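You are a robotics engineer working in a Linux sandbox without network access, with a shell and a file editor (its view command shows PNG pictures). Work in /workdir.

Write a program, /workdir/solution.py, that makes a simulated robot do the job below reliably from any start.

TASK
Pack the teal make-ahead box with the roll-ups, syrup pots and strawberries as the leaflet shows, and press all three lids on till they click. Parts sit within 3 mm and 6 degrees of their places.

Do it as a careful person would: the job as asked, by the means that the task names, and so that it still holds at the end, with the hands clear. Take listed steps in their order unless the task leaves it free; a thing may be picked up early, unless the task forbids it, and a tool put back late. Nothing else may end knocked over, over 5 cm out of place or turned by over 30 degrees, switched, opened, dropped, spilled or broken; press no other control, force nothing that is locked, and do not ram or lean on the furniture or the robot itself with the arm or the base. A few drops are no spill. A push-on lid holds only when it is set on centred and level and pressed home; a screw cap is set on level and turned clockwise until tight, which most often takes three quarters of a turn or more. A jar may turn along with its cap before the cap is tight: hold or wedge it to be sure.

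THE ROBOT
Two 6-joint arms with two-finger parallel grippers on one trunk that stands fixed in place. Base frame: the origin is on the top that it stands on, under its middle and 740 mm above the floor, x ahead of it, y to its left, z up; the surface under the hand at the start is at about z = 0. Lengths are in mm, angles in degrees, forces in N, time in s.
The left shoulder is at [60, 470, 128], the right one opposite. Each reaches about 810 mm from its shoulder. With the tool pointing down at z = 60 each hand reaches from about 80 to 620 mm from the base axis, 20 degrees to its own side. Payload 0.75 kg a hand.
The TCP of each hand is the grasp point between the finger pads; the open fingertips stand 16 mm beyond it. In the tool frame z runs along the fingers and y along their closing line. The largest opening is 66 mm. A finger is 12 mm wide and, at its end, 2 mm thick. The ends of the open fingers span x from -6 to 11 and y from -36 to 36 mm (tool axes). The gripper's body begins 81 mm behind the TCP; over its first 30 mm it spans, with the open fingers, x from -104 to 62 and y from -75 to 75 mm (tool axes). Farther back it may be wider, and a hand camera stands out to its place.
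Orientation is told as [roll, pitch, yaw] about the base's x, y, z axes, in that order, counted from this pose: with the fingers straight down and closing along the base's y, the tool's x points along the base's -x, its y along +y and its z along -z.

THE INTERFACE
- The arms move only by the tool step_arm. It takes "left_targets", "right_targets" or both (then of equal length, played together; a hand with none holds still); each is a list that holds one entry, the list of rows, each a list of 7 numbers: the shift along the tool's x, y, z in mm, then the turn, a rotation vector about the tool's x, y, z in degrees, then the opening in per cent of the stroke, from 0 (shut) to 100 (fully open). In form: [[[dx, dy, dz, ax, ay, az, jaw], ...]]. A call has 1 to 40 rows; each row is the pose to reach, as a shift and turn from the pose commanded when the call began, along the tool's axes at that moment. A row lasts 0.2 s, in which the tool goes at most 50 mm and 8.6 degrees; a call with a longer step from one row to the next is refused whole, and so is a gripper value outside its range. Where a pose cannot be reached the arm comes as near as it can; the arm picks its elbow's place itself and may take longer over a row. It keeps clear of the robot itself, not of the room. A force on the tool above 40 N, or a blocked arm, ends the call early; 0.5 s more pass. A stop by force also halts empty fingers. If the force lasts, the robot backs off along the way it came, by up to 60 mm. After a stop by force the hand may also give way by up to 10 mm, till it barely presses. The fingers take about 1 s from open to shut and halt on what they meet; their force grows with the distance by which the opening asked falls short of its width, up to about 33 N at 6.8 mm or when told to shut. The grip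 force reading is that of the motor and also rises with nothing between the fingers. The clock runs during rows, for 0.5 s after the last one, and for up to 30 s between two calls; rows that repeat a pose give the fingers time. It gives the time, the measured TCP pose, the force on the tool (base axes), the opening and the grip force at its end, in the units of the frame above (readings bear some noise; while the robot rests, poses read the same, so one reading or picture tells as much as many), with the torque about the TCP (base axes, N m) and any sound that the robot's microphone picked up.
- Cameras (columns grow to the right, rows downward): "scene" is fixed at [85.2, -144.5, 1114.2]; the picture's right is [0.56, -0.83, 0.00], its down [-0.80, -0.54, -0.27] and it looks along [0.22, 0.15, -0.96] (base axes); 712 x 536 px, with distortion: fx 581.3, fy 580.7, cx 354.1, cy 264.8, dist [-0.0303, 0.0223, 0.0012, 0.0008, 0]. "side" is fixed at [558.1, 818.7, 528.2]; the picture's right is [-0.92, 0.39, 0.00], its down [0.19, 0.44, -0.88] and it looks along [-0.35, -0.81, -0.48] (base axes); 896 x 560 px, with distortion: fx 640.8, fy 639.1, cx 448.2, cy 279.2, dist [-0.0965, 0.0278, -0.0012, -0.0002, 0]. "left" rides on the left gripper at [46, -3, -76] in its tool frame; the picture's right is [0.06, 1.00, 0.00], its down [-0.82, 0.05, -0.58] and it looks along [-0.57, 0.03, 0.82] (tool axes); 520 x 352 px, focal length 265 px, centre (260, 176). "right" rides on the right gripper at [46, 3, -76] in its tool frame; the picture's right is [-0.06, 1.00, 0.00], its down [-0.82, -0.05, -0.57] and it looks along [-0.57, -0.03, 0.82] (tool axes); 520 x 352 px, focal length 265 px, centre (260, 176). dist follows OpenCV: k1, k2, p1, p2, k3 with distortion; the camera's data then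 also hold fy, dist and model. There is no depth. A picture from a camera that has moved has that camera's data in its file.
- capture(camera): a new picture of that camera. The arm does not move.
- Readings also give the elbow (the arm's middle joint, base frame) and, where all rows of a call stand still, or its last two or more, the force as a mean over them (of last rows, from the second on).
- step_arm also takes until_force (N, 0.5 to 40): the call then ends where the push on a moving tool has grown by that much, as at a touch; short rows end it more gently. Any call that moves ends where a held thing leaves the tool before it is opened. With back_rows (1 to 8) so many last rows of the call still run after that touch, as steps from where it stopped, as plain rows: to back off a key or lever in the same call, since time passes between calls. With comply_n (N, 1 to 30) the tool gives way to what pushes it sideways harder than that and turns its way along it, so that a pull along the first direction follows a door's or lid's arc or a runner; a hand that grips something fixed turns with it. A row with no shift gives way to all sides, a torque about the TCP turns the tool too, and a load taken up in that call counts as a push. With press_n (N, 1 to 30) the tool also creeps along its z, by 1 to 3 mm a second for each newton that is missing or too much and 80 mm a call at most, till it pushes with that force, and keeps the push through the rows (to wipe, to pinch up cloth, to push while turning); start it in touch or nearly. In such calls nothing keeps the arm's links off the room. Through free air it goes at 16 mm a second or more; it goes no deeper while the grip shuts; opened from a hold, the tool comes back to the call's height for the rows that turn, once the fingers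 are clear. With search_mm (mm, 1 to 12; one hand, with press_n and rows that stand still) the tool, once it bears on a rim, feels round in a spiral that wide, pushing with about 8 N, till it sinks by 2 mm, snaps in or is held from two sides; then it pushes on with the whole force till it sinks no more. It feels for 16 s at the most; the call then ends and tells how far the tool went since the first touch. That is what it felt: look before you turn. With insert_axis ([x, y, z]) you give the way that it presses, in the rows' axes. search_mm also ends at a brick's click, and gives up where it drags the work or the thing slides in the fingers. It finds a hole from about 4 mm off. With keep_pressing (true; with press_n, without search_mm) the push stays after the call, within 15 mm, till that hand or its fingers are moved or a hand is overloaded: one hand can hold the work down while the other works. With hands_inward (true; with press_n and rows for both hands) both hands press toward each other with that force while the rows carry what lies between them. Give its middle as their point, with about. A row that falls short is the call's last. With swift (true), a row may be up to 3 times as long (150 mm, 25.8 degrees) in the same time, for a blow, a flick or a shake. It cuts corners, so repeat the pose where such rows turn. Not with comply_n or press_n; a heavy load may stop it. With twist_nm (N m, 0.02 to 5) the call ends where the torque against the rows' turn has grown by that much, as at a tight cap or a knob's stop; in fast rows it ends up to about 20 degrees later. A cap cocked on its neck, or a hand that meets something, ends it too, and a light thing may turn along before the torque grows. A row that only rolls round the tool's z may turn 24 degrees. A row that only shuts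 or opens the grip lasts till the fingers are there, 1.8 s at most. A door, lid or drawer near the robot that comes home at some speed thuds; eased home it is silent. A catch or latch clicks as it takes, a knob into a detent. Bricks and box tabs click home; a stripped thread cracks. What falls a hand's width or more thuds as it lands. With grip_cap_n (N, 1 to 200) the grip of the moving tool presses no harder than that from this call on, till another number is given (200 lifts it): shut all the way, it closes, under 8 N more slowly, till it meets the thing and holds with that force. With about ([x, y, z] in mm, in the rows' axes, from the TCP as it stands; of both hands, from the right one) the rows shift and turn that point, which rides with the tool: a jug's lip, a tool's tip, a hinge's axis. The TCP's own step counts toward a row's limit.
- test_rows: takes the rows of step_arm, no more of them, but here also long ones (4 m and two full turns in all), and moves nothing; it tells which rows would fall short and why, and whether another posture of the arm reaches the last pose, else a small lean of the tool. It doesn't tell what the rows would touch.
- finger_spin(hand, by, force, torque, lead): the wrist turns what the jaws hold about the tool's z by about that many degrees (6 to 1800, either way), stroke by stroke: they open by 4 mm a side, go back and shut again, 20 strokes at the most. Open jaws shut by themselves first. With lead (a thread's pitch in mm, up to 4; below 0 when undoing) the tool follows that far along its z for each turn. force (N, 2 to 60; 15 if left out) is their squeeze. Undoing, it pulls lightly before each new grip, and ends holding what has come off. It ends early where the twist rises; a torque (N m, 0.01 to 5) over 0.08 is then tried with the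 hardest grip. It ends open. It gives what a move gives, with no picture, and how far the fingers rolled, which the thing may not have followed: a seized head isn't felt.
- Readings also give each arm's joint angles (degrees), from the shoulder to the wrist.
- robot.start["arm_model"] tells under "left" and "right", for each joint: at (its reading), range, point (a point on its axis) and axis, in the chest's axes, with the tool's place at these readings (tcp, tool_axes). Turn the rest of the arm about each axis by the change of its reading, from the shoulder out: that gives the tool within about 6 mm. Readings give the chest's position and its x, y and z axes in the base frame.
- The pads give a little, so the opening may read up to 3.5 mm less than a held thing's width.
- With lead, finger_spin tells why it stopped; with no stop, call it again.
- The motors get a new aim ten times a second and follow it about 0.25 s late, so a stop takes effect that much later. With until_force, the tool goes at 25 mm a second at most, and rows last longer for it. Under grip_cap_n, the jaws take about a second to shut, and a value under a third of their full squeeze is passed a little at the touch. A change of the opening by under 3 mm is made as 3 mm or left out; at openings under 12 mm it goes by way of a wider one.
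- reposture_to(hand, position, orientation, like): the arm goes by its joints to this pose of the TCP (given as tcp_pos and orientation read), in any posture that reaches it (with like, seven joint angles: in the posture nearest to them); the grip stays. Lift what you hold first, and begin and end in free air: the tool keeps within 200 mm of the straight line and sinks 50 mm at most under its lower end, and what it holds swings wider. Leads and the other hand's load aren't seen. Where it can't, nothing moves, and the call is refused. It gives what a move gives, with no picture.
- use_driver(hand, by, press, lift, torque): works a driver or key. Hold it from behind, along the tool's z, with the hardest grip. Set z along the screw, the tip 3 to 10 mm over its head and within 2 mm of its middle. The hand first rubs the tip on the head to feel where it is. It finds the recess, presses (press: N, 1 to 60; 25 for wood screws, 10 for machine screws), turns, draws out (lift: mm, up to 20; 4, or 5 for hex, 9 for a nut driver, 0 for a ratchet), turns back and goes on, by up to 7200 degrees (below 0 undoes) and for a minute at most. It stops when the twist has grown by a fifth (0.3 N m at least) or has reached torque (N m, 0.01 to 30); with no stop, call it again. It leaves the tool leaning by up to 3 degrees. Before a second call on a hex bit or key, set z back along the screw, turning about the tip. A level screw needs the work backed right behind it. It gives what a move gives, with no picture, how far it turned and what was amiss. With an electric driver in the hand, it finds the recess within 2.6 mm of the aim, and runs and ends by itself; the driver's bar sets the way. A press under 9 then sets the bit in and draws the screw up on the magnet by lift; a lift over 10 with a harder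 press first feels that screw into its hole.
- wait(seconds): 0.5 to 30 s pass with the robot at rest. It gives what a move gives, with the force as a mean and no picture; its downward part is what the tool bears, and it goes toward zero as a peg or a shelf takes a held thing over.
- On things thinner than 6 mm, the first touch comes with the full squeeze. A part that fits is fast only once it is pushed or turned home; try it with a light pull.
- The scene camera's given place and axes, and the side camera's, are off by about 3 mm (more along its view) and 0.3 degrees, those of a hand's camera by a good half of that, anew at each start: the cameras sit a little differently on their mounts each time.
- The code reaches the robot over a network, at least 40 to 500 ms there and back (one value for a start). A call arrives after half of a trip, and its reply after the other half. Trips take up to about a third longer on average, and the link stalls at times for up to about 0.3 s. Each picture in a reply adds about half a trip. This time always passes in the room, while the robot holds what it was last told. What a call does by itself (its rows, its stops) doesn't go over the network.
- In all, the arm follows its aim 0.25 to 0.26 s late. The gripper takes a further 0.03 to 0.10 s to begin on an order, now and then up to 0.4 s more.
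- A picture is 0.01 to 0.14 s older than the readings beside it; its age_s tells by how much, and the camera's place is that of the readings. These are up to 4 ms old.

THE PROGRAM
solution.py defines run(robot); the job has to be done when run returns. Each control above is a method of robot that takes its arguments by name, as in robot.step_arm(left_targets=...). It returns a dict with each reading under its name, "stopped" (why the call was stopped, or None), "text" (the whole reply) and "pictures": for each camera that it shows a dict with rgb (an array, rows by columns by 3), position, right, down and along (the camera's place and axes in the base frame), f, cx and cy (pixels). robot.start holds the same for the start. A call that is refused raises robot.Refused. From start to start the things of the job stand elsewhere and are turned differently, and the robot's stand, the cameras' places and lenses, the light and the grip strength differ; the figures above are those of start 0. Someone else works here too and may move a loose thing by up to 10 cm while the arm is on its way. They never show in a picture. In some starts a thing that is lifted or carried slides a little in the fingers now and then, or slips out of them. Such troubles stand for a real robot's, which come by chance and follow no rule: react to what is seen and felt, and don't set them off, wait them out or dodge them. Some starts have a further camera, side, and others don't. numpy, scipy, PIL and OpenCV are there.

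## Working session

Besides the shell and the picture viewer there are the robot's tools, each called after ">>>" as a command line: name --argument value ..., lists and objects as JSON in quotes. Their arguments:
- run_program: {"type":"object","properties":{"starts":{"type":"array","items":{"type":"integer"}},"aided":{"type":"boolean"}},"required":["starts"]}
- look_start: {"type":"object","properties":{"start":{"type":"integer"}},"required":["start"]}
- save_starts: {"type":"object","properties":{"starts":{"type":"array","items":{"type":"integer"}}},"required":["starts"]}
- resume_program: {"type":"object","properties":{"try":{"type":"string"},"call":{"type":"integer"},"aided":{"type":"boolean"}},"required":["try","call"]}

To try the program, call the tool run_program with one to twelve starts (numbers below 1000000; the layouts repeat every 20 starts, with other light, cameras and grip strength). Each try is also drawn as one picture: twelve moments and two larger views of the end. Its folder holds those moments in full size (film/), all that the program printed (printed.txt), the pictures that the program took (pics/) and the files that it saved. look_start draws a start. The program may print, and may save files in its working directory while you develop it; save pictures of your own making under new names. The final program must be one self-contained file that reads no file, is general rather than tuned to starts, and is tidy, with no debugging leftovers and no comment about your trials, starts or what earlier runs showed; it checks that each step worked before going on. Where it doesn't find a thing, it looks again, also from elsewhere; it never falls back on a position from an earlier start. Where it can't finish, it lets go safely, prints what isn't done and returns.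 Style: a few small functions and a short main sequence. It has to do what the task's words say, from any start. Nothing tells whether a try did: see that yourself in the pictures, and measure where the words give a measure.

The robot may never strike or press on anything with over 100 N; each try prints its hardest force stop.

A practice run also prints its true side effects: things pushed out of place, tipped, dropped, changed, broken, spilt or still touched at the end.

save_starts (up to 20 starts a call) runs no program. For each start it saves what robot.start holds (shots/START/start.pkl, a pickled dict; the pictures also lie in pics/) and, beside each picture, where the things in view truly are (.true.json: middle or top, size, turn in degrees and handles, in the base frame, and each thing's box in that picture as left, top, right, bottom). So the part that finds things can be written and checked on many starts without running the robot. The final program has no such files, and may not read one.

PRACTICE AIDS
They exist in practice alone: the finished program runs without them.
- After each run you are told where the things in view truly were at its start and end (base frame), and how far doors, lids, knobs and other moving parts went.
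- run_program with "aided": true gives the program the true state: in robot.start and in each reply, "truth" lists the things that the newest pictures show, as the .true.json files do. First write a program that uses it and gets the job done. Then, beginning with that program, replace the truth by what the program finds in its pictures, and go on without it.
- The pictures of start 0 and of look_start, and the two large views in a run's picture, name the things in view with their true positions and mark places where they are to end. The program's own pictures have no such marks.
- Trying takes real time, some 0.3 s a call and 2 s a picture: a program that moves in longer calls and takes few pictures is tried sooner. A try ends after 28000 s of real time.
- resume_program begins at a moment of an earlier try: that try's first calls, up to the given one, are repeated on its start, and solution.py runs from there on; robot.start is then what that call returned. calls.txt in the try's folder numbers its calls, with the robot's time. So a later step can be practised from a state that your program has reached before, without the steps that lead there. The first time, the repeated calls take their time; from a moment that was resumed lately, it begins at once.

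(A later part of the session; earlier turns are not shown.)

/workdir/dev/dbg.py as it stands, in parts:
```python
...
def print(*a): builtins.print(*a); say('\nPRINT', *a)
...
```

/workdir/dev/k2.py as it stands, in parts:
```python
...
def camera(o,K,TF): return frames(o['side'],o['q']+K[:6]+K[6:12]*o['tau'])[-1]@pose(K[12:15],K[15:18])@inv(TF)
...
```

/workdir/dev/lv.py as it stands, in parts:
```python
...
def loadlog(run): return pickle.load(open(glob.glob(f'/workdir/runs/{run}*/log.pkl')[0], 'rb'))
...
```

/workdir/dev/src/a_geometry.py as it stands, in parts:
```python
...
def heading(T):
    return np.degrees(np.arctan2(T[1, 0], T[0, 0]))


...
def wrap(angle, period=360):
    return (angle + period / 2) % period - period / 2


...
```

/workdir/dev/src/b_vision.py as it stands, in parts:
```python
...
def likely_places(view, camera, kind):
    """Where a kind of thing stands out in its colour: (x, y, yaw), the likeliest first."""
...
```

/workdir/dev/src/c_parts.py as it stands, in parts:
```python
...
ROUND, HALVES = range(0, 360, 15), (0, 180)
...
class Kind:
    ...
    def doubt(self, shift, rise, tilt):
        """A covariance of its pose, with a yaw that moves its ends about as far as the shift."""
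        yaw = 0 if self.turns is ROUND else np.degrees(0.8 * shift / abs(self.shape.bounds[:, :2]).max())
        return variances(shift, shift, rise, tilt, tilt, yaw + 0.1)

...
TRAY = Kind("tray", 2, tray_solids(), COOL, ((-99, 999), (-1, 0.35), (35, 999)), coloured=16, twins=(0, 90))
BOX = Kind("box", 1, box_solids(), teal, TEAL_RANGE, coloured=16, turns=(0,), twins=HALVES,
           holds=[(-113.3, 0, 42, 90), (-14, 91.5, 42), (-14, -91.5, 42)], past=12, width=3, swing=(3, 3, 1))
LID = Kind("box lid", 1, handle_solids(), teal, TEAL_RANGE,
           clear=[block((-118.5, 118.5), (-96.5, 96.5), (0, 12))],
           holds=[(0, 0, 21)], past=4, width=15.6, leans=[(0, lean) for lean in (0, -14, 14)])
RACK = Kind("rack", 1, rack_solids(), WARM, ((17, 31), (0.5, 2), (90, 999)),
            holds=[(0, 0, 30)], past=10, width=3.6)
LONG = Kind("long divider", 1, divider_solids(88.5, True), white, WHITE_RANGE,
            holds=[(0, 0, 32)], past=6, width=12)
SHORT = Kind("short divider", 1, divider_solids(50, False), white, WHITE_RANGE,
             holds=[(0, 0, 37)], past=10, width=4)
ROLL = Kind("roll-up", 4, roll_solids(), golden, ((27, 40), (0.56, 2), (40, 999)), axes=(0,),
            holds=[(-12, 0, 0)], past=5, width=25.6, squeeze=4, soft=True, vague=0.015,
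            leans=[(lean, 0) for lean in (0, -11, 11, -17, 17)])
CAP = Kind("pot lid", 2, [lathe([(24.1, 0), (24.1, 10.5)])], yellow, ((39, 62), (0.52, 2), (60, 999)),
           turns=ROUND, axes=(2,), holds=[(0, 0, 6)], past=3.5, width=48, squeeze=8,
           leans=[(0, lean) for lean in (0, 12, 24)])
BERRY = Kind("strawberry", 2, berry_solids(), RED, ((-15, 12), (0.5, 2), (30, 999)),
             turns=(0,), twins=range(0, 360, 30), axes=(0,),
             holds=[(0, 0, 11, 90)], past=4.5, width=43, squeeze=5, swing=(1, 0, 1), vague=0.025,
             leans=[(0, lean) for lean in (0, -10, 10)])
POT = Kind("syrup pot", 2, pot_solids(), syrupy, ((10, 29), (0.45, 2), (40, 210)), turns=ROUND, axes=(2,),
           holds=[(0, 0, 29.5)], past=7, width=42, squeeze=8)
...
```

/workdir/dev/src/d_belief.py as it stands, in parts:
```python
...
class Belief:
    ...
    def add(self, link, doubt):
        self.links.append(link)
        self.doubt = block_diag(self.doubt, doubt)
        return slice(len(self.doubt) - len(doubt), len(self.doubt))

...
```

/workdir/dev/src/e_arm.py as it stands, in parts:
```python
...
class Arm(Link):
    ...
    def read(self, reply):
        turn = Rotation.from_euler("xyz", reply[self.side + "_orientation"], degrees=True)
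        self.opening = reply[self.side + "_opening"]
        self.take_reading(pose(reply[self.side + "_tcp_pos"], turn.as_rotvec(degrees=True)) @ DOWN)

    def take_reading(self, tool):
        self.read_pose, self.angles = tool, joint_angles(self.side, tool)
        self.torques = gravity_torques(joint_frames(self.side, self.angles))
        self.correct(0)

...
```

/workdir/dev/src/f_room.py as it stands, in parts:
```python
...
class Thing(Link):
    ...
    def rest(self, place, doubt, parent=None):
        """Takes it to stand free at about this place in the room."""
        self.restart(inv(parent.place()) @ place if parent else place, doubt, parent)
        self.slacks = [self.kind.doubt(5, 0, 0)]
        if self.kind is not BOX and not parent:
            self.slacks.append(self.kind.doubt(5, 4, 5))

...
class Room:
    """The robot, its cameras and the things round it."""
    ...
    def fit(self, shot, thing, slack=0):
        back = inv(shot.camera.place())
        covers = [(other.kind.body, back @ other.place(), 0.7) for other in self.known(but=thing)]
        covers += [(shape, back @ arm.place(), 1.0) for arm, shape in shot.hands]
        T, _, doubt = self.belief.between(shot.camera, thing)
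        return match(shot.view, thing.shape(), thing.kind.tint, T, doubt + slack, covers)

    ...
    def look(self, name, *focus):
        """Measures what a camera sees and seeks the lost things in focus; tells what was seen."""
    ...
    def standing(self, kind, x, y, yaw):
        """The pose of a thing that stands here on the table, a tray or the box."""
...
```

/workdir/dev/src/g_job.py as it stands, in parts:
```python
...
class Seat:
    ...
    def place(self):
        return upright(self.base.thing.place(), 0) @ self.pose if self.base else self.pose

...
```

```bash
cd /workdir; cat dev/src/g_job.py; cat dev/dbg.py
```

```text
# ---------------------------------------------------------------- finding

STATIONS = [(x, y, 10) for x, y in product((380, 200), (-340, -110, 110, 340))]


def visit(room, arm, target, *focus, **view):
    """Looks at a point with a hand's camera, the other hand being out of the way."""
    other, tool = room.other(arm), arm.overview(target, **view)
    if apart(other.pose, tool) < 280:
        other.park()
    arm.jaw = STROKE
    arm.travel(tool)
    room.look(arm.side, *focus)


def find(room, thing):
    """Seeks a lost thing: where it was, then from above, then all over the table."""
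    for arm in room.arms.values():
        if room.load(arm) and not thing.known and not room.look(room.other(arm).side, thing)[thing]:
            put_back(room, arm)
    last = (*thing.place()[:2, 3], 10)
    for target in [last, None, *sorted(STATIONS, key=lambda station: norm(np.subtract(station, last)))]:
        if thing.known:
            return
        if target:
            visit(room, min(room.arms.values(), key=lambda arm: arm.strain(arm.overview(target))), target, thing)
        else:
            for arm in room.arms.values():
                arm.park()
            room.look("scene", thing)
    if not thing.known:
        raise Stuck(f"the {thing.kind.name} is nowhere to be seen")


def survey(room):
    """Finds the things and calibrates each arm by looking at them from several sides."""
    for arm in room.arms.values():
        arm.park()
        room.calibrate_mount(arm.side)
    room.look("scene", *room.things)
    find(room, room.box)
    for arm in room.arms.values():
        middle = carried(room.box.place(), (0, 0, 30))
        for swerve, slant, distance in ((0, 35, 320), (-40, 42, 290), (40, 42, 290)):
            visit(room, arm, middle, room.box, swerve=swerve, slant=slant, distance=distance)
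        visit(room, arm, middle * (1, 1, 0) + np.multiply(SHOULDERS[arm.side], (0, 0.65, 0)))
        arm.park()


# ---------------------------------------------------------------- planning

CARRY = 80                # how high the underside of a carried thing is


@dataclass(eq=False)
class Seat:
    """Where a part belongs, on the part in the seat base or else on the table."""

    kind: Kind
    base: object
    pose: np.ndarray
    meet: float           # from this far above it, the part may touch something
    drop: float = -1      # this far above it, the part is let go
    play: float = 3       # how far it may lie off sideways
    snaps: bool = False
    thing: Thing = None
    tries: int = 0
    done: bool = False

    def place(self):
        return upright(self.base.thing.place(), 0) @ self.pose if self.base else self.pose

    def bases(self):
        return [*self.base.bases(), self.base.thing] if self.base else []

    def jostle(self):
        """Allows for what it stands on having been nudged."""
        for base in self.bases():
            base.loosen(base.kind.doubt(0.8, 0, 0))

    def tool(self, turn, height=0):
        """The pose of the tool that holds the part here."""
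        return raised(self.place() @ level(yaw=turn) @ inv(self.thing.pose), height)

    def offset(self):
        """How far the part is off: sideways, upward at its highest end, and in angle."""
        kind, T = self.kind, inv(self.place()) @ self.thing.place()
        cosine = max(min(level(yaw=turn)[:3, k] @ T[:3, k] for k in kind.axes) for turn in kind.turns)
        ends = kind.shape.bounds[-1, :2] * (1, 2 in kind.axes)
        return np.array([norm(T[:2, 3]), T[2, 3] + abs(T[2, :2]) @ ends, np.degrees(np.arccos(min(cosine, 1)))])

    def filled(self, margin=0):
        return (self.offset() < np.add((self.play, 3.5, 4.5), np.multiply((0.2, 0, 0.3), self.tries)) + margin).all()

    def nearly_filled(self):
        return self.drop > 0 and (self.offset() < (15, 4, 35)).all()

    def upset(self):
        """Whether a part that lies loose in it has been nudged since."""
        return self.done and self.drop > 0 and not self.filled(0.5)


def free_spot(room):
    """The place for the box, clear of other things, where both hands reach it best."""
    slab = Shape([BOX.shape.bounds], 8)
    spots = [level(x, y, 0, -90) for x, y in product(range(175, 330, 5), range(-65, 130, 5))]
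    spots.sort(key=lambda spot: apart(spot, level(195, 5)))
    return next((spot for spot in spots if room.clearance(slab, spot, room.box) > 12), upright(room.box.place(), 0))


def elbow_room(room, thing, tool, jaw):
    """How near the hand comes to the neighbours of a thing."""
    return room.clearance(hand_shape(round(jaw)), tool, thing)


def jaw_for(room, thing, tool):
    """The widest opening round a thing that its neighbours allow."""
    jaws = np.minimum(thing.kind.width + np.array([16, 12, 9, 6, 4]), STROKE)
    gaps = np.array([elbow_room(room, thing, tool, jaw) for jaw in jaws])
    return jaws[np.argmax(gaps >= min(2, gaps.max() - 0.3))]


def awkwardness(room, arm, thing, tool):
    strain = max(arm.strain(tool), arm.strain(raised(tool, CARRY)))
    if strain > 1.3:
        return 10 * strain
    gaps = np.array([elbow_room(room, thing, tool, thing.kind.width + more) for more in (-2, 7)])
    return strain ** 4 + (np.maximum(5 - gaps, 0) ** 2).sum() / 60


def swerve_cost(arm, A, B):
    """A small cost for how far the wrist rolls between two tool poses."""
    return abs(joint_angles(arm.side, A)[5] - joint_angles(arm.side, B)[5]) / 1500


def plan(room, seat):
    """The arm and the grip that suit both where the part is and where it goes."""
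    thing, options = seat.thing, []
    for arm, grip in product(room.arms.values(), seat.kind.grips()):
        grips = [level(yaw=turn) @ grip for turn in seat.kind.turns]
        ends = [(awkwardness(room, arm, thing, seat.place() @ grip), seat.place() @ grip) for grip in grips]
        ends = sorted(ends, key=lambda end: end[0])[:4]
        for grip in grips:
            tool = upright(thing.place()) @ grip
            cost = awkwardness(room, arm, thing, tool) + min(c + swerve_cost(arm, tool, end) for c, end in ends)
            cost += apart(tool, arm.pose) / 2000 + swerve_cost(arm, arm.pose, tool) / 2
            cost += 0.3 * sum(norm(twist(inv(tool) @ failed)) < 20 for failed in thing.spurned)
            options.append((cost, arm, grip))
    return min(options, key=lambda option: option[0])[1:]


# ---------------------------------------------------------------- handling

def backed(tool, height):
    """The tool drawn back along its axis till its tips are at least this high."""
    return tool @ pose((0, 0, max(0, height - carried(tool, PAD)[2]) / tool[2, 2]))


def watch(room, arm, seat, busy=None):
    """Posts a hand where it sees a seat from the side, or parks it if the other one is busy there."""
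    post = arm.viewpoint((*seat.place()[:2, 3], 50), -110 * np.sign(SHOULDERS[arm.side][1]), 55, 350)
    arm.jaw = STROKE
    if busy is not None and apart(post, busy) < 150:
        arm.park()
    elif norm(arm.miss(post)) > 25:
        arm.travel(post)


def inspect(room, arm, seat, verdict=None):
    """Measures a part at its seat with the hand over it and with the other one.

    Tells whether the part is seen, plainly missing (False) or neither, counting in an earlier verdict.
    """
    part, bases = seat.thing, seat.bases()
    near = room.look(arm.side, *bases, part)
    far = room.look(room.other(arm).side, *bases, *[part] * (part.held() or not near.get(part)))
    if part.held():
        room.measure(room.shots[arm.side], part)
    hidden = part.kind is LID and room.box.covers(part.place())
    insist(room.box, hidden or either(near.get(room.box), far.get(room.box)) is not False)
    return either(verdict, near.get(part), far.get(part))


def either(*verdicts):
    return max((verdict for verdict in verdicts if verdict is not None), default=None)


def insist(thing, there):
    if not there:
        thing.lose()
        raise Setback(f"the {thing.kind.name} is not where it was")


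def approach(room, arm, seat, grip):
    """Brings the open hand over a part and measures it, from high and from low."""
    thing = seat.thing
    hover = backed(upright(thing.place()) @ grip, thing.span_z()[1] + 85)
    watch(room, room.other(arm), seat, hover)
    arm.jaw = STROKE
    arm.travel(min(hover @ pose((35, 0, 0)), hover, key=lambda tool: max(arm.strain(tool), 0.9)))
    verdict = room.look(arm.side, *thing.ancestors(), thing)[thing]
    insist(thing, verdict or thing.parent)
    arm.move(backed(upright(thing.place()) @ grip, max(CARRY, thing.span_z()[1] + 18)))
    if thing.parent:
        insist(thing, inspect(room, arm, seat, verdict) is not False)
    else:
        insist(thing, room.look(arm.side, thing)[thing])


def grasp(room, arm, thing, grip):
    """Closes the hand on the thing below it."""
    kind, tool = thing.kind, upright(thing.place()) @ grip
    thing.spurned.append(tool)
    arm.set_jaw(jaw_for(room, thing, tool))
    arm.move(backed(tool, thing.span_z()[1] + 5), pace=8, until_force=15)
    insist(thing, room.look(arm.side, thing)[thing] is not False)
    tool = upright(thing.place()) @ grip
    arm.move(tool, pace=5, touch=True, until_force=15)
    if norm(arm.miss(tool)) > 4.5:
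        raise Setback(f"the fingers do not get round the {kind.name}")
    arm.set_jaw(0, grip_cap_n=kind.squeeze)
    if not kind.fills(arm.opening):
        raise Setback(f"the fingers have missed the {kind.name}")
    thing.spurned.pop()
    thing.origin = upright(thing.place())
    thing.hold(arm, grip)


def wiggle(arm, goal, radius):
    """Circles the tips round a goal, by the wrist alone."""
    angles = np.arange(1, 13) * np.pi / 5
    sizes = np.degrees(radius / 240) * np.r_[0.5, np.ones(9), 0.5, 0]
    turns = sizes[:, None] * np.c_[np.sin(angles), np.cos(angles), 2 * np.sin(1.5 * angles)]
    arm.move(*[goal @ pose((0, 0, -WRIST)) @ pose(turn=turn) @ pose((0, 0, WRIST)) for turn in turns], touch=True)


def carry(room, arm, seat):
    """Brings the part in a hand just over its seat; gives the turn in which it will go in."""
    thing = seat.thing
    turn = min(seat.kind.turns, key=lambda turn: awkwardness(room, arm, thing, seat.tool(turn))
               + swerve_cost(arm, arm.pose, seat.tool(turn)))
    top = CARRY - seat.pose[2, 3] - seat.kind.bottom
    arm.move(raised(arm.pose, max(0, CARRY - thing.span_z()[0])), pace=10, touch=True)
    aside = [220 * np.sign(SHOULDERS[arm.side][1])] * (seat.kind is LID)    # the lid will hide the box
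    for y in [*aside, 0]:
        arm.move(level(y=y) @ seat.tool(turn, top), pace=15)
        watch(room, room.other(arm), seat)
        inspect(room, arm, seat)
    thing.bound = [seat.place() @ level(yaw=turn)]
    for height in (seat.meet + 14, seat.meet + 4):
        arm.move(seat.tool(turn, min(height, top)), pace=6)
    inspect(room, arm, seat)
    if not thing.kind.fills(arm.opening):
        raise Setback(f"the {thing.kind.name} has left the fingers")
    return turn


def lower(room, arm, seat, turn, height):
    """Takes the part in a hand down to a height over its seat, wiggling it if it catches."""
    for radius in (0, 1, 1.8, 2.6, 3.4):
        if radius:
            wiggle(arm, seat.tool(turn, height), radius)
        else:
            arm.move(seat.tool(turn, height), pace=3, touch=True)
        if radius or height > seat.meet - 6.5:
            seat.jostle()
            inspect(room, arm, seat)
        if not seat.base or seat.offset()[1] < max(height, 1.5) + 1.5 + 1.5 * seat.tries:
            return
    raise Setback(f"the {seat.kind.name} does not go in")


def insert(room, arm, seat, turn):
    """Lowers the part in a hand into its seat, in steps too short to push hard."""
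    arm.move(seat.tool(turn, seat.meet + 2), pace=3, touch=True)
    for height in [*np.arange(seat.meet - 5.5, seat.drop + 1, -7), seat.drop]:
        lower(room, arm, seat, turn, height)
    if seat.drop > 0:
        arm.settle(seat.tool(turn, seat.drop))


def let_go(room, arm, thing, z, base=None):
    """Opens the fingers round a thing, which settles at about the height z, and draws them back."""
    arm.set_jaw(jaw_for(room, thing, arm.pose))
    doubt = BOX.doubt(3, 0.3, 0.15) if thing is room.box else thing.kind.doubt(1.2, 0.8, 0.8)
    thing.rest(upright(thing.place(), z), doubt, base)
    arm.move(backed(arm.pose, max(CARRY, thing.span_z()[1] + 18)), pace=8, touch=True)


def shift(room, arm, seat, grip):
    """Moves a part that lies loose in its seat to its place, the fingers no deeper than when they let it go."""
    grasp(room, arm, seat.thing, raised(grip, seat.drop))
    turn = min(seat.kind.turns, key=lambda turn: abs(wrap(heading(seat.tool(turn)) - heading(arm.pose))))
    arm.move(seat.tool(turn, 1.5), pace=2, touch=True)
    inspect(room, arm, seat)
    arm.settle(seat.tool(turn, 1.5))


def put_back(room, arm):
    """Sets what a hand holds down where it was taken from."""
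    thing = room.load(arm)
    height = arm.pose[2, 3] + CARRY - thing.span_z()[0]
    arm.travel(thing.origin @ inv(thing.pose), height, pace=10, touch=True)
    let_go(room, arm, thing, thing.origin[2, 3])


def press(room, arm, seat):
    """Presses on the middle of a lid with the shut fingers, harder and harder till it clicks."""
    lid = seat.thing
    tools = [level(*carried(lid.place(), (0, 0, lid.kind.top)), yaw) @ DOWN @ pose(-np.array(PAD)) for yaw in ROUND]
    tool = min(tools, key=lambda tool: max(arm.strain(tool), 0.7) + swerve_cost(arm, arm.pose, tool)
               - elbow_room(room, lid, tool, 8) / 50)
    arm.jaw = 8
    arm.move(backed(tool, lid.span_z()[1] + 40))
    arm.move(raised(tool, 4), pace=6)
    arm.move(raised(tool, -3), pace=3, touch=True)
    for force in (20, 26, 30):
        if not arm.clicked:
            arm.send([arm.aim] * 25, press_n=force)
    arm.draw_back(80)
    seat.jostle()


def recover(room):
    """After a setback: notes what has left the fingers, and draws low hands back."""
    for arm in room.arms.values():
        thing = room.load(arm)
        if thing:
            arm.set_jaw(0)
            if not thing.kind.fills(arm.opening):
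                thing.lose()
        if carried(arm.pose, PAD)[2] < CARRY + 30:
            if arm.jaw == 0 and not room.load(arm):
                arm.set_jaw(arm.opening + 9)
            arm.draw_back(70)


def attempt(room, seat):
    """Takes the next step toward filling a seat."""
    thing = seat.thing
    find(room, room.box)
    find(room, thing)
    arm = thing.parent
    if not thing.held():
        arm, grip = plan(room, seat)
        approach(room, arm, seat, grip)
        if seat.filled():
            if seat.snaps and not room.clicked():
                press(room, arm, seat)
            seat.done = not seat.snaps or room.clicked()
            if seat.done:
                return
            arm, grip = plan(room, seat)
            approach(room, arm, seat, grip)
    seat.tries = min(seat.tries + 1, 4)
    if thing.held():
        insert(room, arm, seat, carry(room, arm, seat))
    elif seat.nearly_filled():
        shift(room, arm, seat, grip)
    else:
        grasp(room, arm, thing, grip)
        arm.move(raised(arm.pose, 25), pace=6, touch=True)
        room.look(arm.side, thing)
        insert(room, arm, seat, carry(room, arm, seat))
    let_go(room, arm, thing, seat.pose[2, 3], seat.base and seat.base.thing)
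    seat.jostle()


def fill(room, seat, taken):
    """Gets a part that isn't taken into a seat, trying again after setbacks."""
    spare = [thing for thing in room.things if thing.kind is seat.kind and thing not in taken]
    seat.thing = seat.thing or min(spare, key=lambda thing: (not thing.known, apart(thing.place(), seat.place())))
    seat.done = False
    for arm in room.arms.values():
        arm.clicked = False
    for _ in range(10):
        try:
            attempt(room, seat)
        except Setback as trouble:
            print("Setback:", trouble)
            recover(room)
        if seat.done:
            return
    raise Stuck(f"the {seat.kind.name} could not be put in place")


# ---------------------------------------------------------------- the job

def leaflet():
    """The seats in the leaflet's order."""
    box = Seat(BOX, None, level(), 10, play=15)
    rack = Seat(RACK, box, level(-54, 0, 4.3), 51.7, drop=1.5, play=1.8)
    pots = [Seat(POT, box, level(83.2, y, 4.4), 6.6) for y in (47, -47)]
    return [box, Seat(LONG, box, level(8.7, 0, 4, 90), 38.5), Seat(SHORT, box, level(61.1, 0, 4), 38.5), rack,
            *[Seat(ROLL, rack, level(0, y, 20.5), 9, drop=3, play=2.2) for y in (64.15, -64.15, 26.1, -26.1)],
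            *pots, *[Seat(CAP, pot, level(z=30.8), 6.2, snaps=True) for pot in pots],
            *[Seat(BERRY, box, level(36.8, y, 4, 90), 9, drop=3, play=2) for y in (47, -47)],
            Seat(LID, box, level(z=49), 7, play=6, snaps=True)]


def finish(room):
    """Sets down whatever is still held, and parks the hands."""
    for arm in room.arms.values():
        try:
            if room.load(arm):
                put_back(room, arm)
            arm.park()
        except Setback as trouble:
            print("Setback:", trouble)


def run(robot):
    room, seats = Room(robot), leaflet()
    try:
        survey(room)
        seats[0].pose = free_spot(room)
        for seat in seats:
            for due in [*filter(Seat.upset, seats), seat]:
                fill(room, due, [other.thing for other in seats])
    except (Setback, Stuck) as trouble:
        print("Stopped:", trouble)
    finish(room)
    undone = [seat.kind.name for seat in seats if not seat.done]
    print("Not done: " + ", ".join(undone) if undone else "The box is packed and its three lids have clicked.")


# ================================================================ development only
import os, pickle, time, builtins, traceback
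np.set_printoptions(precision=2, suppress=True, linewidth=200)
NAMES = {'make-ahead box': BOX, 'long divider': LONG, 'short divider': SHORT, 'roll-up rack': RACK, 'french toast roll-up': ROLL,
         'syrup pot': POT, 'syrup pot lid': CAP, 'garnish strawberry': BERRY, 'make-ahead box lid': LID}
DBG = dict(n=0, log=[], fits=[], truth=None, room=None, calls=0, reply=None)
LOGF = open(os.environ.get('TRACE', 'trace.txt'), 'w')
def say(*a, **k): builtins.print(*a, file=LOGF, **k); LOGF.flush()
def print(*a): builtins.print(*a); say('\nPRINT', *a)
def truth_of(r):
    t = r.get('truth')
    return None if t is None else (t['things'] if isinstance(t, dict) else t)
def true_pose(t):
    k = NAMES[t['name']]
    return level(t['centre'][0], t['centre'][1], t['centre'][2] - (k.top + k.bottom) / 2, t['yaw'])
def show(T): return '(%.1f %.1f %.1f | %.1f tilt %.1f)' % (*T[:3, 3], heading(T), np.degrees(np.arccos(min(1, abs(T[2, 2])))))
def packed(r):
    r = dict(r); r['pictures'] = {n: {**p, 'rgb': cv2.imencode('.png', p['rgb'][:, :, ::-1])[1]} for n, p in r.get('pictures', {}).items()}
    return r
class Spy:
    def __init__(s, r): s.r = r; s.Refused = r.Refused; s.start = r.start; DBG['log'].append(dict(kind='start', r=packed(r.start)))
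    def step_arm(s, **k):
        DBG['calls'] += 1; DBG['reply'] = r = s.r.step_arm(**k); DBG['log'].append(dict(kind='step', k=k, r=packed(r))); return r
    def capture(s, camera):
        DBG['calls'] += 1; r = s.r.capture(camera=camera); DBG['truth'] = truth_of(r); q = packed(r); DBG['pic'] = q['pictures'][camera]
        DBG['log'].append(dict(kind='capture', camera=camera, r=q)); return r
_send = Arm.send
def send(self, aims, **o):
    try: _send(self, aims, **o)
    finally:
        r = DBG['reply']; s = self.side
        extra = [l for l in r['text'].split('\n') if l and not l.startswith(('left_', 'right_', 'chest', 'clock', 'stops so far', 'left joints', 'right joints'))]
        say(f"\n  #{DBG['calls']} t={r['clock']:.0f} {s[0]} {show(self.pose)} o{self.opening} F{r[s + '_contact_force']} g{r[s + '_grasp_force']}", o or '', r['stopped'] or '', extra or '', end='')
        DBG['log'].append(dict(kind='move', side=s, r={k: v for k, v in r.items() if k not in ('pictures', 'truth')}, aim=self.aim, way=self.way.copy(), pose=self.pose))
Arm.send = send
_move = Arm.move
def move(self, *goals, **o):
    _move(self, *goals, **o); say(' miss', self.miss(goals[-1]).round(1), end=''); DBG['log'][-1]['goal'] = goals[-1]; DBG['log'][-1]['opt'] = o
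Arm.move = move
_measure = Room.measure
_fit = Room.fit
def fit(self, *a):
    f = _fit(self, *a); DBG.setdefault('each', []).append(f); return f
Room.fit = fit
def measure(self, shot, thing, slacks=()):
    DBG['each'] = []; before = thing.place(); ok = _measure(self, shot, thing, slacks)
    each = ' '.join('-' if f is None else '%.2f/%.2f/%.0f' % (f.share, f.score, f.surprise) for f in DBG['each'])
    if ok is not None or slacks or DBG['each'][0]: DBG['fits'].append((thing, ok, twist(inv(before) @ thing.place()), each if slacks or not ok else ''))
    return ok
Room.measure = measure
_look = Room.look
def look(self, name, *a, **k):
    DBG['fits'] = []; t0 = time.process_time(); lost = [t for t in a if not t.known]; out = _look(self, name, *a, **k); DBG['n'] += 1
    cam = self.cameras[name]; txt = []
    for thing, ok, d, focus in DBG['fits']:
        s = f"{thing.kind.name}{'' if ok else ' NO' if ok is not None else ' ??'}" + (f' <{focus}>' if focus else '')
        if abs(d).max() > 1.2: s += ' d' + str(d.round(1))
        c = [true_pose(t) for t in DBG['truth'] or [] if NAMES.get(t['name']) is thing.kind]
        if c and ok:
            P = thing.place(); T = min(c, key=lambda T: norm(T[:3, 3] - P[:3, 3])); e = P[:3, 3] - T[:3, 3]
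            y = 0 if thing.kind.turns is ROUND else wrap(heading(P) - heading(T), 360 / len(thing.kind.turns))
            if abs(e).max() > 3 or abs(y) > 2.5: s += ' ERR(%.1f %.1f %.1f|%.1f)' % (*e, y)
        if s != thing.kind.name: txt.append(s)
    txt += [f"SOUGHT {t.kind.name} {show(t.place()) if t.known else 'MISSING'}" for t in lost]
    say(f"\nLOOK {DBG['n']} #{DBG['calls']} {name} {time.process_time() - t0:.1f}s:", '; '.join(txt), end='')
    jpg = DBG['pic']['rgb']
    DBG['log'].append(dict(kind='look', n=DBG['n'], name=name, png=jpg, pic={k: v for k, v in DBG['pic'].items() if k != 'rgb'}, cam=cam.place(), truth=DBG['truth'],
                           things=[(t.kind.name, t.place(), t.parent.side if isinstance(t.parent, Arm) else None, {f[0]: f[1] for f in DBG['fits']}.get(t)) for t in self.known()],
                           arms={s: (a.place(), a.opening, a.angles, a.errors, self.cameras[s].pose) for s, a in self.arms.items()}))
    return out
Room.look = look
def _wrap(name):
    f = globals()[name]
    def g(*a, **k):
        say(f"\n-- {name}", *[x.kind.name for x in a if isinstance(x, (Seat, Thing))], *[x.side for x in a if isinstance(x, Arm)], end='')
        return f(*a, **k)
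    globals()[name] = g
for _n in ('fill', 'approach', 'grasp', 'shift', 'carry', 'insert', 'let_go', 'press', 'recover'): _wrap(_n)
_filled = Seat.filled
def filled(self, margin=0):
    ok = _filled(self, margin)
    if margin and ok: return ok
    say(f"\nCHECK {self.kind.name} {ok} offset {self.offset()} tries {self.tries} rel {twist(inv(self.place()) @ self.thing.place()).round(1)}", end='')
    B = [true_pose(t) for t in DBG['truth'] or [] if t['name'] == 'make-ahead box']
    c = [t for t in DBG['truth'] or [] if NAMES.get(t['name']) is self.kind]
    if B and c and self.base and self.tries:
        t = min(c, key=lambda t: norm(t['centre'] - self.thing.place()[:3, 3])); say(' TRUE in box', show(inv(B[0]) @ true_pose(t)), t['tilt'], end='')
    return ok
Seat.filled = filled
_run = run
def run(robot):
    try: _run(Spy(robot))
    except Exception: print(traceback.format_exc())
    finally: pickle.dump(DBG['log'], open(os.environ.get('LOG', 'log.pkl'), 'wb'))
```

```bash
cd /workdir; ls; ls dev; ls runs 2>/dev/null | tail -30; cat dev/seg.sh dev/tr.sh; cat dev/graze.py | head -80; ls shots
```

```text
dev
pics
runs
shots
solution.py
start0
trace.txt
w
b1.py
bias.py
byaw.py
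c1.py
c2.py
cap.py
cases.py
dbg.py
ed.py
er.py
ex1.py
ex2.py
ex3.py
ex4.py
ex_roll.py
exlib.py
f1.py
fit.py
graze.py
heldroll.py
k1.py
k2.py
k3.py
k4.py
kin_test.py
lv.py
mk.sh
old
p1.py
p2.py
p3.py
p4.py
plot.py
q1.py
q2.py
q3.py
q4.py
q5.py
q6.py
r1.py
r2.py
r3.py
r4.py
reachmap.py
replay.py
rolldata.py
rolltint.py
s1.py
s2.py
s3.py
score.py
seg.sh
settle.py
sheet.py
slide2.py
slide3.py
slides.py
src
sum.py
survey.py
t1.py
t10.py
t11.py
t12.py
t13.py
t14.py
t15.py
t2.py
t3.py
t4.py
t5.py
t6.py
t7.py
t8.py
t9.py
tint2.py
tint3.py
tints.py
tool.py
tp.py
tr.sh
v0.py
x1.py
x2.py
021_start11
021_start13
021_start17
021_start2
022_start11
022_start17
023_start11
023_start13
023_start17
023_start2
024_start11
024_start13
024_start17
024_start3
025_start10
025_start14
025_start15
025_start4
025_start5
025_start6
025_start8
025_start9
026_start14
026_start16
026_start18
026_start19
026_start21
026_start27
026_start32
026_start5
#!/bin/bash
# seg.sh RUN from to : trace lines between two calls, without the things out of focus
W=2000 /workdir/dev/tr.sh $1 | awk -v a=$2 -v b=$3 '{if(match($0,/#[0-9]+/)) n=substr($0,RSTART+1,RLENGTH-1)+0} n>=a&&n<=b' | python3 -c "
import sys,re
for l in sys.stdin:
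    l=l.rstrip()
    if l.startswith('LOOK'):
        h,t=l.split('s:',1); l=h.rsplit(' ',1)[0]+':'+';'.join(p for p in t.split(';') if ('<' in p and ((' NO ' not in p and ' ?? ' not in p) or p.count('/')>2 or p is t.split(';')[-1])) or 'SOUGHT' in p or ' d[' in p)
    l=re.sub(r\"\{'until_force': 15\}|; the commanded.*|\s+$\",'',l); print(re.sub(r' +',' ',l)[:${W:-220}])"
#!/bin/bash
# tr.sh RUN [pattern] : filtered trace
f=$(ls -d /workdir/runs/$1* | head -1)/trace.txt
sed -E 's/ ERR\([^)]*\)//g' $f | grep -E "${2:-.}" | cut -c1-${W:-240}
import sys; a=sys.argv[1:]; sys.argv=['x']; exec(open('/workdir/dev/lv.py').read().split("if __name__")[0])
import random
R={}; random.seed(1); hands={}
for pat in a:
  for f in sorted(glob.glob(f'/workdir/runs/{pat}*/log.pkl')):
    run=f.split('/')[-2]; L=[l for l in looks(run).values() if l['name']!='scene' and l['n']>12]
    for l in random.sample(L,28)+[l for l in L if run=='025_start14' and l['n'] in (94,)]:
        v=View(picture(l)); back=inv(l['cam'])
        cov=[(KIND[n].body,back@T,.7) for n,T,*_ in l['things']]+[(Shape(both_fingers(FINGER,x[1])+HAND,100),back@x[0],1.) for x in l['arms'].values()]
        for k,(n,T,side,ok) in enumerate(l['things']):
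            if n not in ('box','rack','long divider','short divider','syrup pot') or norm((back@T)[:3,3])>430: continue
            kind=KIND[n]; res=[]
            for GRAZE in (0,.2,.3,.4):
                ft=match(v,kind.shape,kind.tint,back@T,kind.doubt(5,.7,.3),cov[:k]+cov[k+1:])
                res.append((ft.share,ft.score,norm(twist(inv(back@T)@ft.pose)[:3]),ft.length) if ft else (np.nan,)*4)
            if res[0][3]>60: R.setdefault(n,[]).append(res)
for n,r in R.items():
    r=np.array(r); print(n,len(r))
    for j,g in enumerate((0,.2,.3,.4)):
        x=r[:,j]; print('  ',g,'share %.2f p10 %.2f score %.2f shift med %.2f p90 %.2f  >2.5: %d (good ones %d) none %d len %.0f'%(np.nanmean(x[:,0]),np.nanpercentile(x[:,0],10),np.nanmean(x[:,1]),np.nanmedian(x[:,2]),np.nanpercentile(x[:,2],90),(x[:,2]>2.5).sum(),((x[:,2]>2.5)&(x[:,0]>.62)&(x[:,1]>.5)).sum(),np.isnan(x[:,0]).sum(),np.nanmean(x[:,3])))
0
1
10
11
12
13
14
15
16
17
18
19
2
3
4
5
6
7
8
9
```

```bash
cd /workdir; cat dev/lv.py; cat dev/tp.py | head -40; cat dev/survey.py | head -50; ls runs | tr '\n' ' '; W=250 dev/tr.sh 026_start18 'SOUGHT' | cut -c1-600 | head -20
```

```text
"""lv.py RUN n,n,n cols scale [raw] [crop=x,y,w,h]  : overlays of logged looks (turned upright)"""
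import sys, pickle, glob
import numpy as np, cv2
np.set_printoptions(precision=2, suppress=True, linewidth=220)
for f in sorted(glob.glob('/workdir/dev/src/*.py')): exec(compile(open(f).read(), f, 'exec'))
KIND = {k.name: k for k in list(globals().values()) if isinstance(k, Kind)}
def loadlog(run): return pickle.load(open(glob.glob(f'/workdir/runs/{run}*/log.pkl')[0], 'rb'))
def looks(run): return {l['n']: l for l in loadlog(run) if l['kind'] == 'look'}
def picture(l): return {**l['pic'], 'rgb': cv2.imdecode(l['png'], 1)[:, :, ::-1].copy()}
def tile(ims, cols, out='/workdir/w/s.png'):
    ims = list(ims); h = max(i.shape[0] for i in ims); w = max(i.shape[1] for i in ims)
    ims = [np.pad(i, ((0, h - i.shape[0]), (0, w - i.shape[1]), (0, 0))) for i in ims]
    while len(ims) % cols: ims.append(np.zeros_like(ims[0]))
    cv2.imwrite(out, np.vstack([np.hstack(ims[i:i + cols]) for i in range(0, len(ims), cols)]))
def coversof(l):
    back = inv(l['cam']); c = [(KIND[n].shape, back @ T, .7) for n, T, *_ in l['things']]
    return c + [(Shape(both_fingers(FINGER, a[1]) + HAND, 3), back @ a[0], 1.) for a in l['arms'].values()]
def overlay(l, scale=1.5, raw=False, gamma=.8, crop=None):
    v = View(picture(l)); src = picture(l)['rgb'] if l['name'] != 'scene' else v.image
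    im = cv2.resize((255 * np.clip(src / 255, 0, 1) ** gamma).astype(np.uint8)[:, :, ::-1], None, fx=scale, fy=scale, interpolation=cv2.INTER_CUBIC)
    if not raw:
        cov = coversof(l); oks = [t[3] for t in l['things']] + ['f', 'f']
        for k, (sh, T, _) in enumerate(cov):
            o = Outline(v, sh, T, cov[:k] + cov[k + 1:]); col = {True: (0, 255, 0), False: (0, 0, 255), None: (255, 128, 0), 'f': (255, 0, 255)}[oks[k] if oks[k] in (None, 'f') else bool(oks[k])]
            for p in o.pixels: cv2.circle(im, tuple(np.round(((p + .5) * scale - .5) * 4).astype(int)), 3, col, -1, shift=2)
    if l['name'] != 'scene': im = im[::-1, ::-1].copy()
    if crop: x, y, w, h = (int(c * scale) for c in crop); im = im[y:y + h, x:x + w].copy()
    cv2.putText(im, f"{l['n']} {l['name']}", (5, 20), 0, .7, (0, 255, 255), 2)
    return im
if __name__ == '__main__':
    L = looks(sys.argv[1]); ns = [n for part in sys.argv[2].split(',') for n in range(int(part.split('-')[0]), int(part.split('-')[-1]) + 1)]
    crop = [list(map(int, a[5:].split(','))) for a in sys.argv if a.startswith('crop=')]; g = [float(a[2:]) for a in sys.argv if a.startswith('g=')]
    tile([overlay(L[n], float(sys.argv[4]), 'raw' in sys.argv, g[0] if g else .8, crop[0] if crop else None) for n in ns if n in L], int(sys.argv[3]))
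"""tp.py RUN kindname n,n-m : believed and true pose of the nearest thing of a kind"""
import sys; a=sys.argv[1:]; sys.argv=['x']; exec(open('/workdir/dev/lv.py').read().split("if __name__")[0])
TN={'box':'make-ahead box','rack':'roll-up rack','roll-up':'french toast roll-up','pot lid':'syrup pot lid','strawberry':'garnish strawberry','box lid':'make-ahead box lid'}
L=looks(a[0]); k=KIND[a[1]]
for n in [n for part in a[2].split(',') for n in range(int(part.split('-')[0]), int(part.split('-')[-1]) + 1)]:
    l=L[n]; c=[t for t in l['things'] if t[0]==a[1]]; h=[t for t in c if t[2]] or c
    for t in h:
        P=t[1]; mid=carried(P,(0,0,(k.top+k.bottom)/2)); tr=[u for u in l['truth'] or [] if u['name']==TN.get(a[1],a[1])]
        u=min(tr,key=lambda u:norm(u['centre']-mid)) if tr else None
        B=[u for u in l['truth'] or [] if u['name']=='make-ahead box']; b=[t for t in l['things'] if t[0]=='box']
        print(n,l['name'],t[2],'bel',mid.round(1),'yaw %.1f pitch %.1f roll %.1f'%(heading(P),np.degrees(P[2,0]),np.degrees(P[2,1])),'| true',u and (u['centre'],u['yaw'],u['tilt'],u['foot_top_z']),'| box err',(b[0][1][:3,3]+(0,0,28)-B[0]['centre']).round(1) if B and b else '')


def run(robot):
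    import pickle
    room = Room(robot); out = []
    def snap(name):
        r = robot.capture(camera=name); p = dict(r['pictures'][name]); p['rgb'] = cv2.imencode('.png', p['rgb'])[1]
        out.append(dict(name=name, pic=p, truth=r.get('truth'), arms={s: (a.read_pose, a.opening) for s, a in room.arms.items()}))
    L, R = room.arms['left'], room.arms['right']
    for a, s in ((L, 1), (R, -1)): a.travel(level(250, 490 * s, 250, -50 * s) @ DOWN)
    for n in ('scene', 'left', 'right'): snap(n)
    for a, s in ((L, 1), (R, -1)):
        for x, y in ((380, 340), (350, 60), (170, 230)):
            t = (x, y * s, 10); T = a.viewpoint(t, a.bearing(t), 28, 330)
            try: a.travel(T)
            except Setback as e: print('SETBACK', e)
            snap(a.side)
        a.travel(level(250, 490 * s, 250, -50 * s) @ DOWN)
    st = {k: v for k, v in robot.start.items() if k != 'pictures'}
    st['pictures'] = {n: {**p, 'rgb': p['rgb'][:8, :8]} for n, p in robot.start['pictures'].items()}
    pickle.dump((st, out), open('survey.pkl', 'wb'))
002_start7 003_start7 004_start7 005_start12 006_start12 007_start13 008_start13 009_start13 010_start13 011_start0 011_start1 012_start0 013_start11 014_start22 014_start23 014_start24 014_start25 014_start26 014_start27 014_start28 014_start29 014_start30 015_start40 016_start40 017_start40 018_start40 019_start11 019_start13 019_start17 019_start2 020_start11 020_start13 020_start17 020_start2 021_start11 021_start13 021_start17 021_start2 022_start11 022_start17 023_start11 023_start13 023_start17 023_start2 024_start11 024_start13 024_start17 024_start3 025_start10 025_start14 025_start15 025_start4 025_start5 025_start6 025_start8 025_start9 026_start14 026_start16 026_start18 026_start19 026_start21 026_start27 026_start32 026_start5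 LOOK 1 #5 scene 13.2s: SOUGHT tray (368.1 404.3 0.0 | 90.1 tilt 0.0); SOUGHT tray (365.9 -210.3 0.0 | 90.3 tilt 0.0); SOUGHT box (339.0 98.6 0.0 | 7.1 tilt 0.0); SOUGHT box lid (415.4 -208.0 4.3 | 90.2 tilt 0.0); SOUGHT rack (410.8 488.9 4.3 | 90.7 t
LOOK 113 #297 right 0.5s: box ?? <0.41/0.50/1>; strawberry; short divider; SOUGHT syrup pot MISSING
LOOK 114 #300 scene 0.4s: SOUGHT syrup pot MISSING
LOOK 115 #302 right 0.3s: box ?? <0.38/0.51/1>; long divider ?? <0.41/0.48/0>; short divider; SOUGHT syrup pot MISSING
LOOK 116 #304 left 0.6s: roll-up; short divider; SOUGHT syrup pot MISSING
LOOK 117 #306 right 0.4s: pot lid; pot lid; short divider; SOUGHT syrup pot MISSING
LOOK 118 #308 left 0.9s: roll-up; roll-up; pot lid; pot lid; short divider; SOUGHT syrup pot MISSING
LOOK 119 #310 right 0.2s: SOUGHT syrup pot MISSING
LOOK 120 #312 left 0.4s: strawberry; strawberry; SOUGHT syrup pot MISSING
LOOK 121 #314 right 0.7s: rack NO <0.28/0.24/0>; strawberry; short divider; SOUGHT syrup pot MISSING
LOOK 122 #316 left 0.6s: roll-up; roll-up; strawberry; strawberry; short divider; SOUGHT syrup pot MISSING
```

```bash
cd /workdir; cat > dev/scene.py <<'EOF'
"""scene.py RUNPREFIX... : offline search in the first scene picture"""
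import sys; a=sys.argv[1:]; sys.argv=['x']; exec(open('/workdir/dev/lv.py').read().split("if __name__")[0])
NAMES = {'make-ahead box': BOX, 'long divider': LONG, 'short divider': SHORT, 'roll-up rack': RACK, 'french toast roll-up': ROLL,
         'syrup pot': POT, 'syrup pot lid': CAP, 'garnish strawberry': BERRY, 'make-ahead box lid': LID}
def unpack(r): return {**r,'pictures':{n:{**p,'rgb':cv2.imdecode(p['rgb'],1)[:,:,::-1].copy()} for n,p in r['pictures'].items()}}
class Fake:
    def __init__(s,log): s.start=unpack(log[0]['r']); s.cap=next(l['r'] for l in log if l['kind']=='capture' and l['camera']=='scene')
    def capture(s,camera): return unpack(s.cap)
def scene_room(run):
    log=loadlog(run); fake=Fake(log); room=Room(fake)
    l=next(l for l in log if l['kind']=='look')
    for s,arm in room.arms.items(): arm.take_reading(l['arms'][s][0])
    return room,fake
def report(room,truth):
    out=[]
    for t in room.things:
        if t.kind is TRAY:
            if not t.known: out.append('tray MISSING')
            continue
        if not t.known: out.append(t.kind.name+' MISSING'); continue
        c=[u for u in truth if NAMES.get(u['name']) is t.kind]
        if not c: out.append(t.kind.name+' notruth'); continue
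        u=min(c,key=lambda u:norm(u['centre'][:2]-t.place()[:2,3])); e=norm(u['centre'][:2]-t.place()[:2,3])
        y=0 if t.kind.turns is ROUND else wrap(heading(t.place())-u['yaw'],360/len(t.kind.turns))
        if e>13 or abs(y)>15: out.append('%s off %.0f %.0f'%(t.kind.name,e,y))
    return out
if __name__=='__main__':
    seen=set()
    for pat in a:
        for f in sorted(glob.glob(f'/workdir/runs/{pat}*/log.pkl')):
            run=f.split('/')[-2]; st=run.split('start')[1]
            if st in seen: continue
            seen.add(st); room,fake=scene_room(run); room.look('scene',*room.things)
            tr=fake.cap.get('truth'); tr=tr['things'] if isinstance(tr,dict) else tr
            print(run,report(room,tr or []),flush=True)
EOF
python3 dev/lv.py 026_start18 1 1 1.7; ls runs/014_start22 runs/018_start40; time python3 dev/scene.py 026_start18 026_start27 026_start32
```

```text
runs/014_start22:
calls.txt
film
film.png
pics
printed.txt
solution.py

runs/018_start40:
calls.txt
film
film.png
log.pkl
pics
printed.txt
solution.py
trace.txt
026_start18 ['syrup pot MISSING', 'syrup pot MISSING']
026_start27 ['syrup pot MISSING']
026_start32 ['short divider off 325 1', 'syrup pot MISSING', 'syrup pot MISSING']
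real	0m39.543s
user	0m45.579s
sys	0m0.551s
```

View /workdir/w/s.png

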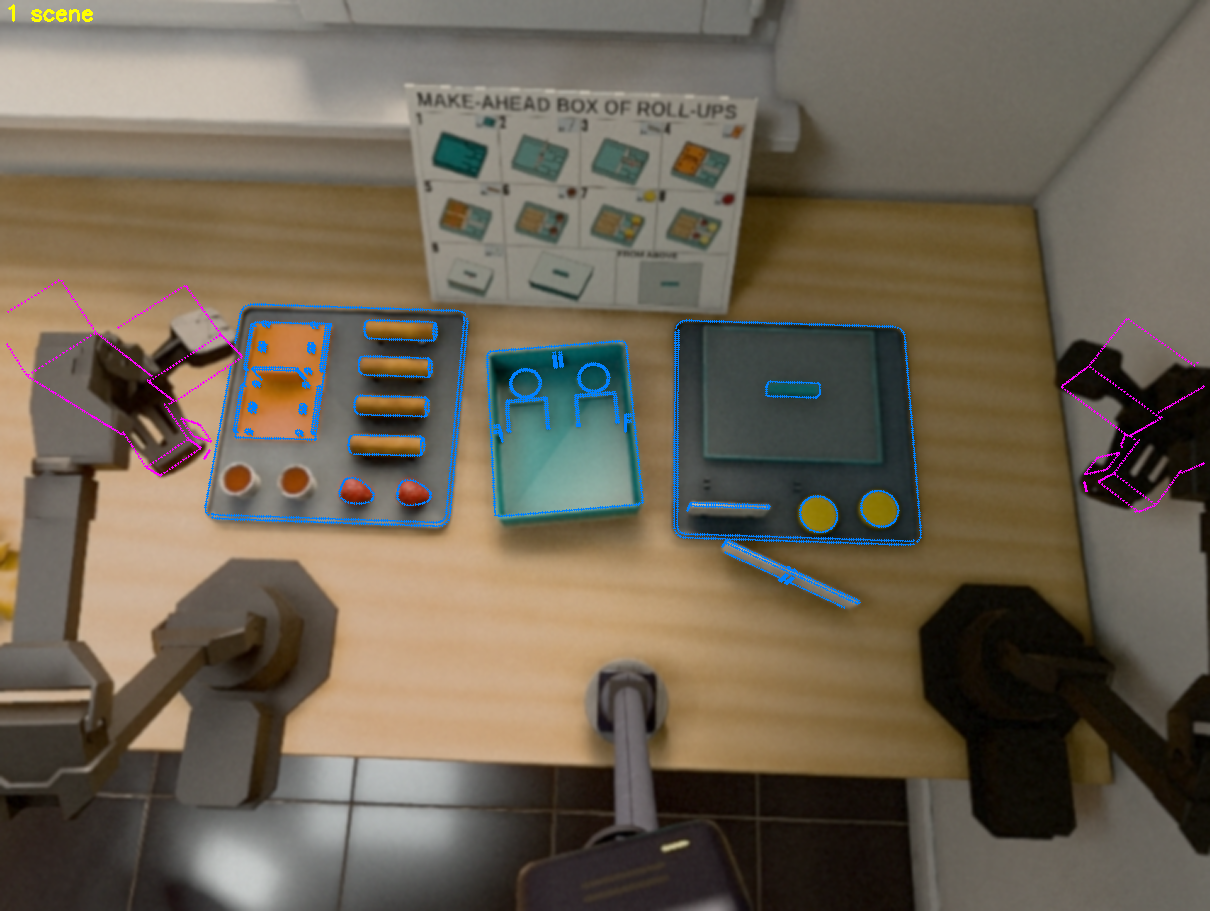

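```bash
cd /workdir; cat > dev/potdbg.py <<'EOF'
import sys; b=sys.argv[1:]; sys.argv=['x']; exec(open('/workdir/dev/scene.py').read().split("if __name__=='__main__'")[0])
for run in b:
    room,fake=scene_room(run); room.look('scene',*[t for t in room.things if t.kind is not POT])
    shot=room.shots['scene']; pot=[t for t in room.things if t.kind is POT][0]
    tr=fake.cap['truth']; tr=tr['things'] if isinstance(tr,dict) else tr
    print(run,[u['centre'] for u in tr if u['name']=='syrup pot'])
    for p in likely_places(shot.view,shot.camera.place(),POT)[:4]:
        s=''
        for GRAZE in (0,.3):
            pot.rest(room.standing(POT,*p),POT.doubt(5,.4,.2)); f=room.fit(shot,pot)
            s+='  | '+(f and '%.2f %.2f len %.0f'%(f.share,f.score,f.length) or '-')
        print('  ',np.round(p),s)
EOF
python3 dev/potdbg.py 026_start18 026_start27 026_start32 026_start5 026_start19 026_start21
```

```text
026_start18 [[260.0, 510.0, 21.0], [260.0, 435.0, 21.0]]
   [260. 522.   0.]   | 0.45 0.55 len 95  | 0.45 0.55 len 95
   [262. 445.   0.]   | 0.26 0.42 len 94  | 0.26 0.42 len 94
   [250. 290.   0.]   | 0.35 0.39 len 92  | 0.36 0.40 len 91
   [250. 362.   0.]   | 0.27 0.27 len 86  | 0.27 0.27 len 86
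026_start27 [[258.0, 528.0, 21.0], [265.0, 439.0, 21.0]]
   [268. 448.   0.]   | 0.75 0.76 len 88  | 0.75 0.76 len 88
   [262. 535.   0.]   | 0.39 0.54 len 90  | 0.39 0.54 len 90
   [398. 440.   0.]   | 0.07 0.15 len 81  | 0.06 0.15 len 81
   [432. 525.   0.]   | 0.03 0.11 len 85  | 0.03 0.11 len 85
026_start32 [[260.0, 410.0, 21.0], [260.0, 335.0, 21.0]]
   [258. 405.   0.]   | 0.43 0.54 len 97  | 0.43 0.54 len 97
   [258. 330.   0.]   | 0.36 0.51 len 99  | 0.36 0.51 len 99
   [248. 180.   0.]   | 0.22 0.27 len 91  | 0.22 0.27 len 91
   [  60. -620.    0.]   | 0.13 0.16 len 135  | 0.09 0.15 len 121
026_start5 [[260.0, 410.0, 21.0], [260.0, 335.0, 21.0]]
   [400. 370.   0.]   | 0.00 0.10 len 68  | 0.00 0.10 len 68
   [258. 188.   0.]   | 0.22 0.27 len 93  | 0.22 0.27 len 93
   [258. 262.   0.]   | 0.08 0.17 len 79  | 0.08 0.17 len 79
   [482. 422.   0.]   | 0.22 0.21 len 90  | 0.22 0.21 len 90
026_start19 [[260.0, 410.0, 21.0], [260.0, 335.0, 21.0]]
   [270. 348.   0.]   | 0.58 0.67 len 109  | 0.58 0.67 len 109
   [270. 425.   0.]   | 0.61 0.67 len 111  | 0.61 0.67 len 111
   [415. 342.   0.]   | 0.05 0.08 len 98  | 0.05 0.08 len 98
   [372. 430.   0.]   | 0.13 0.15 len 102  | 0.13 0.15 len 102
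026_start21 [[240.0, 425.0, 21.0], [260.0, 335.0, 21.0]]
   [345. 332.   0.]   | 0.05 0.14 len 78  | 0.05 0.14 len 78
   [348. 410.   0.]   | 0.15 0.19 len 75  | 0.15 0.19 len 75
   [442. 335.   0.]   | 0.07 0.15 len 77  | 0.07 0.15 len 77
   [240. 425.   0.]   | 0.17 0.35 len 75  | 0.17 0.35 len 75
```

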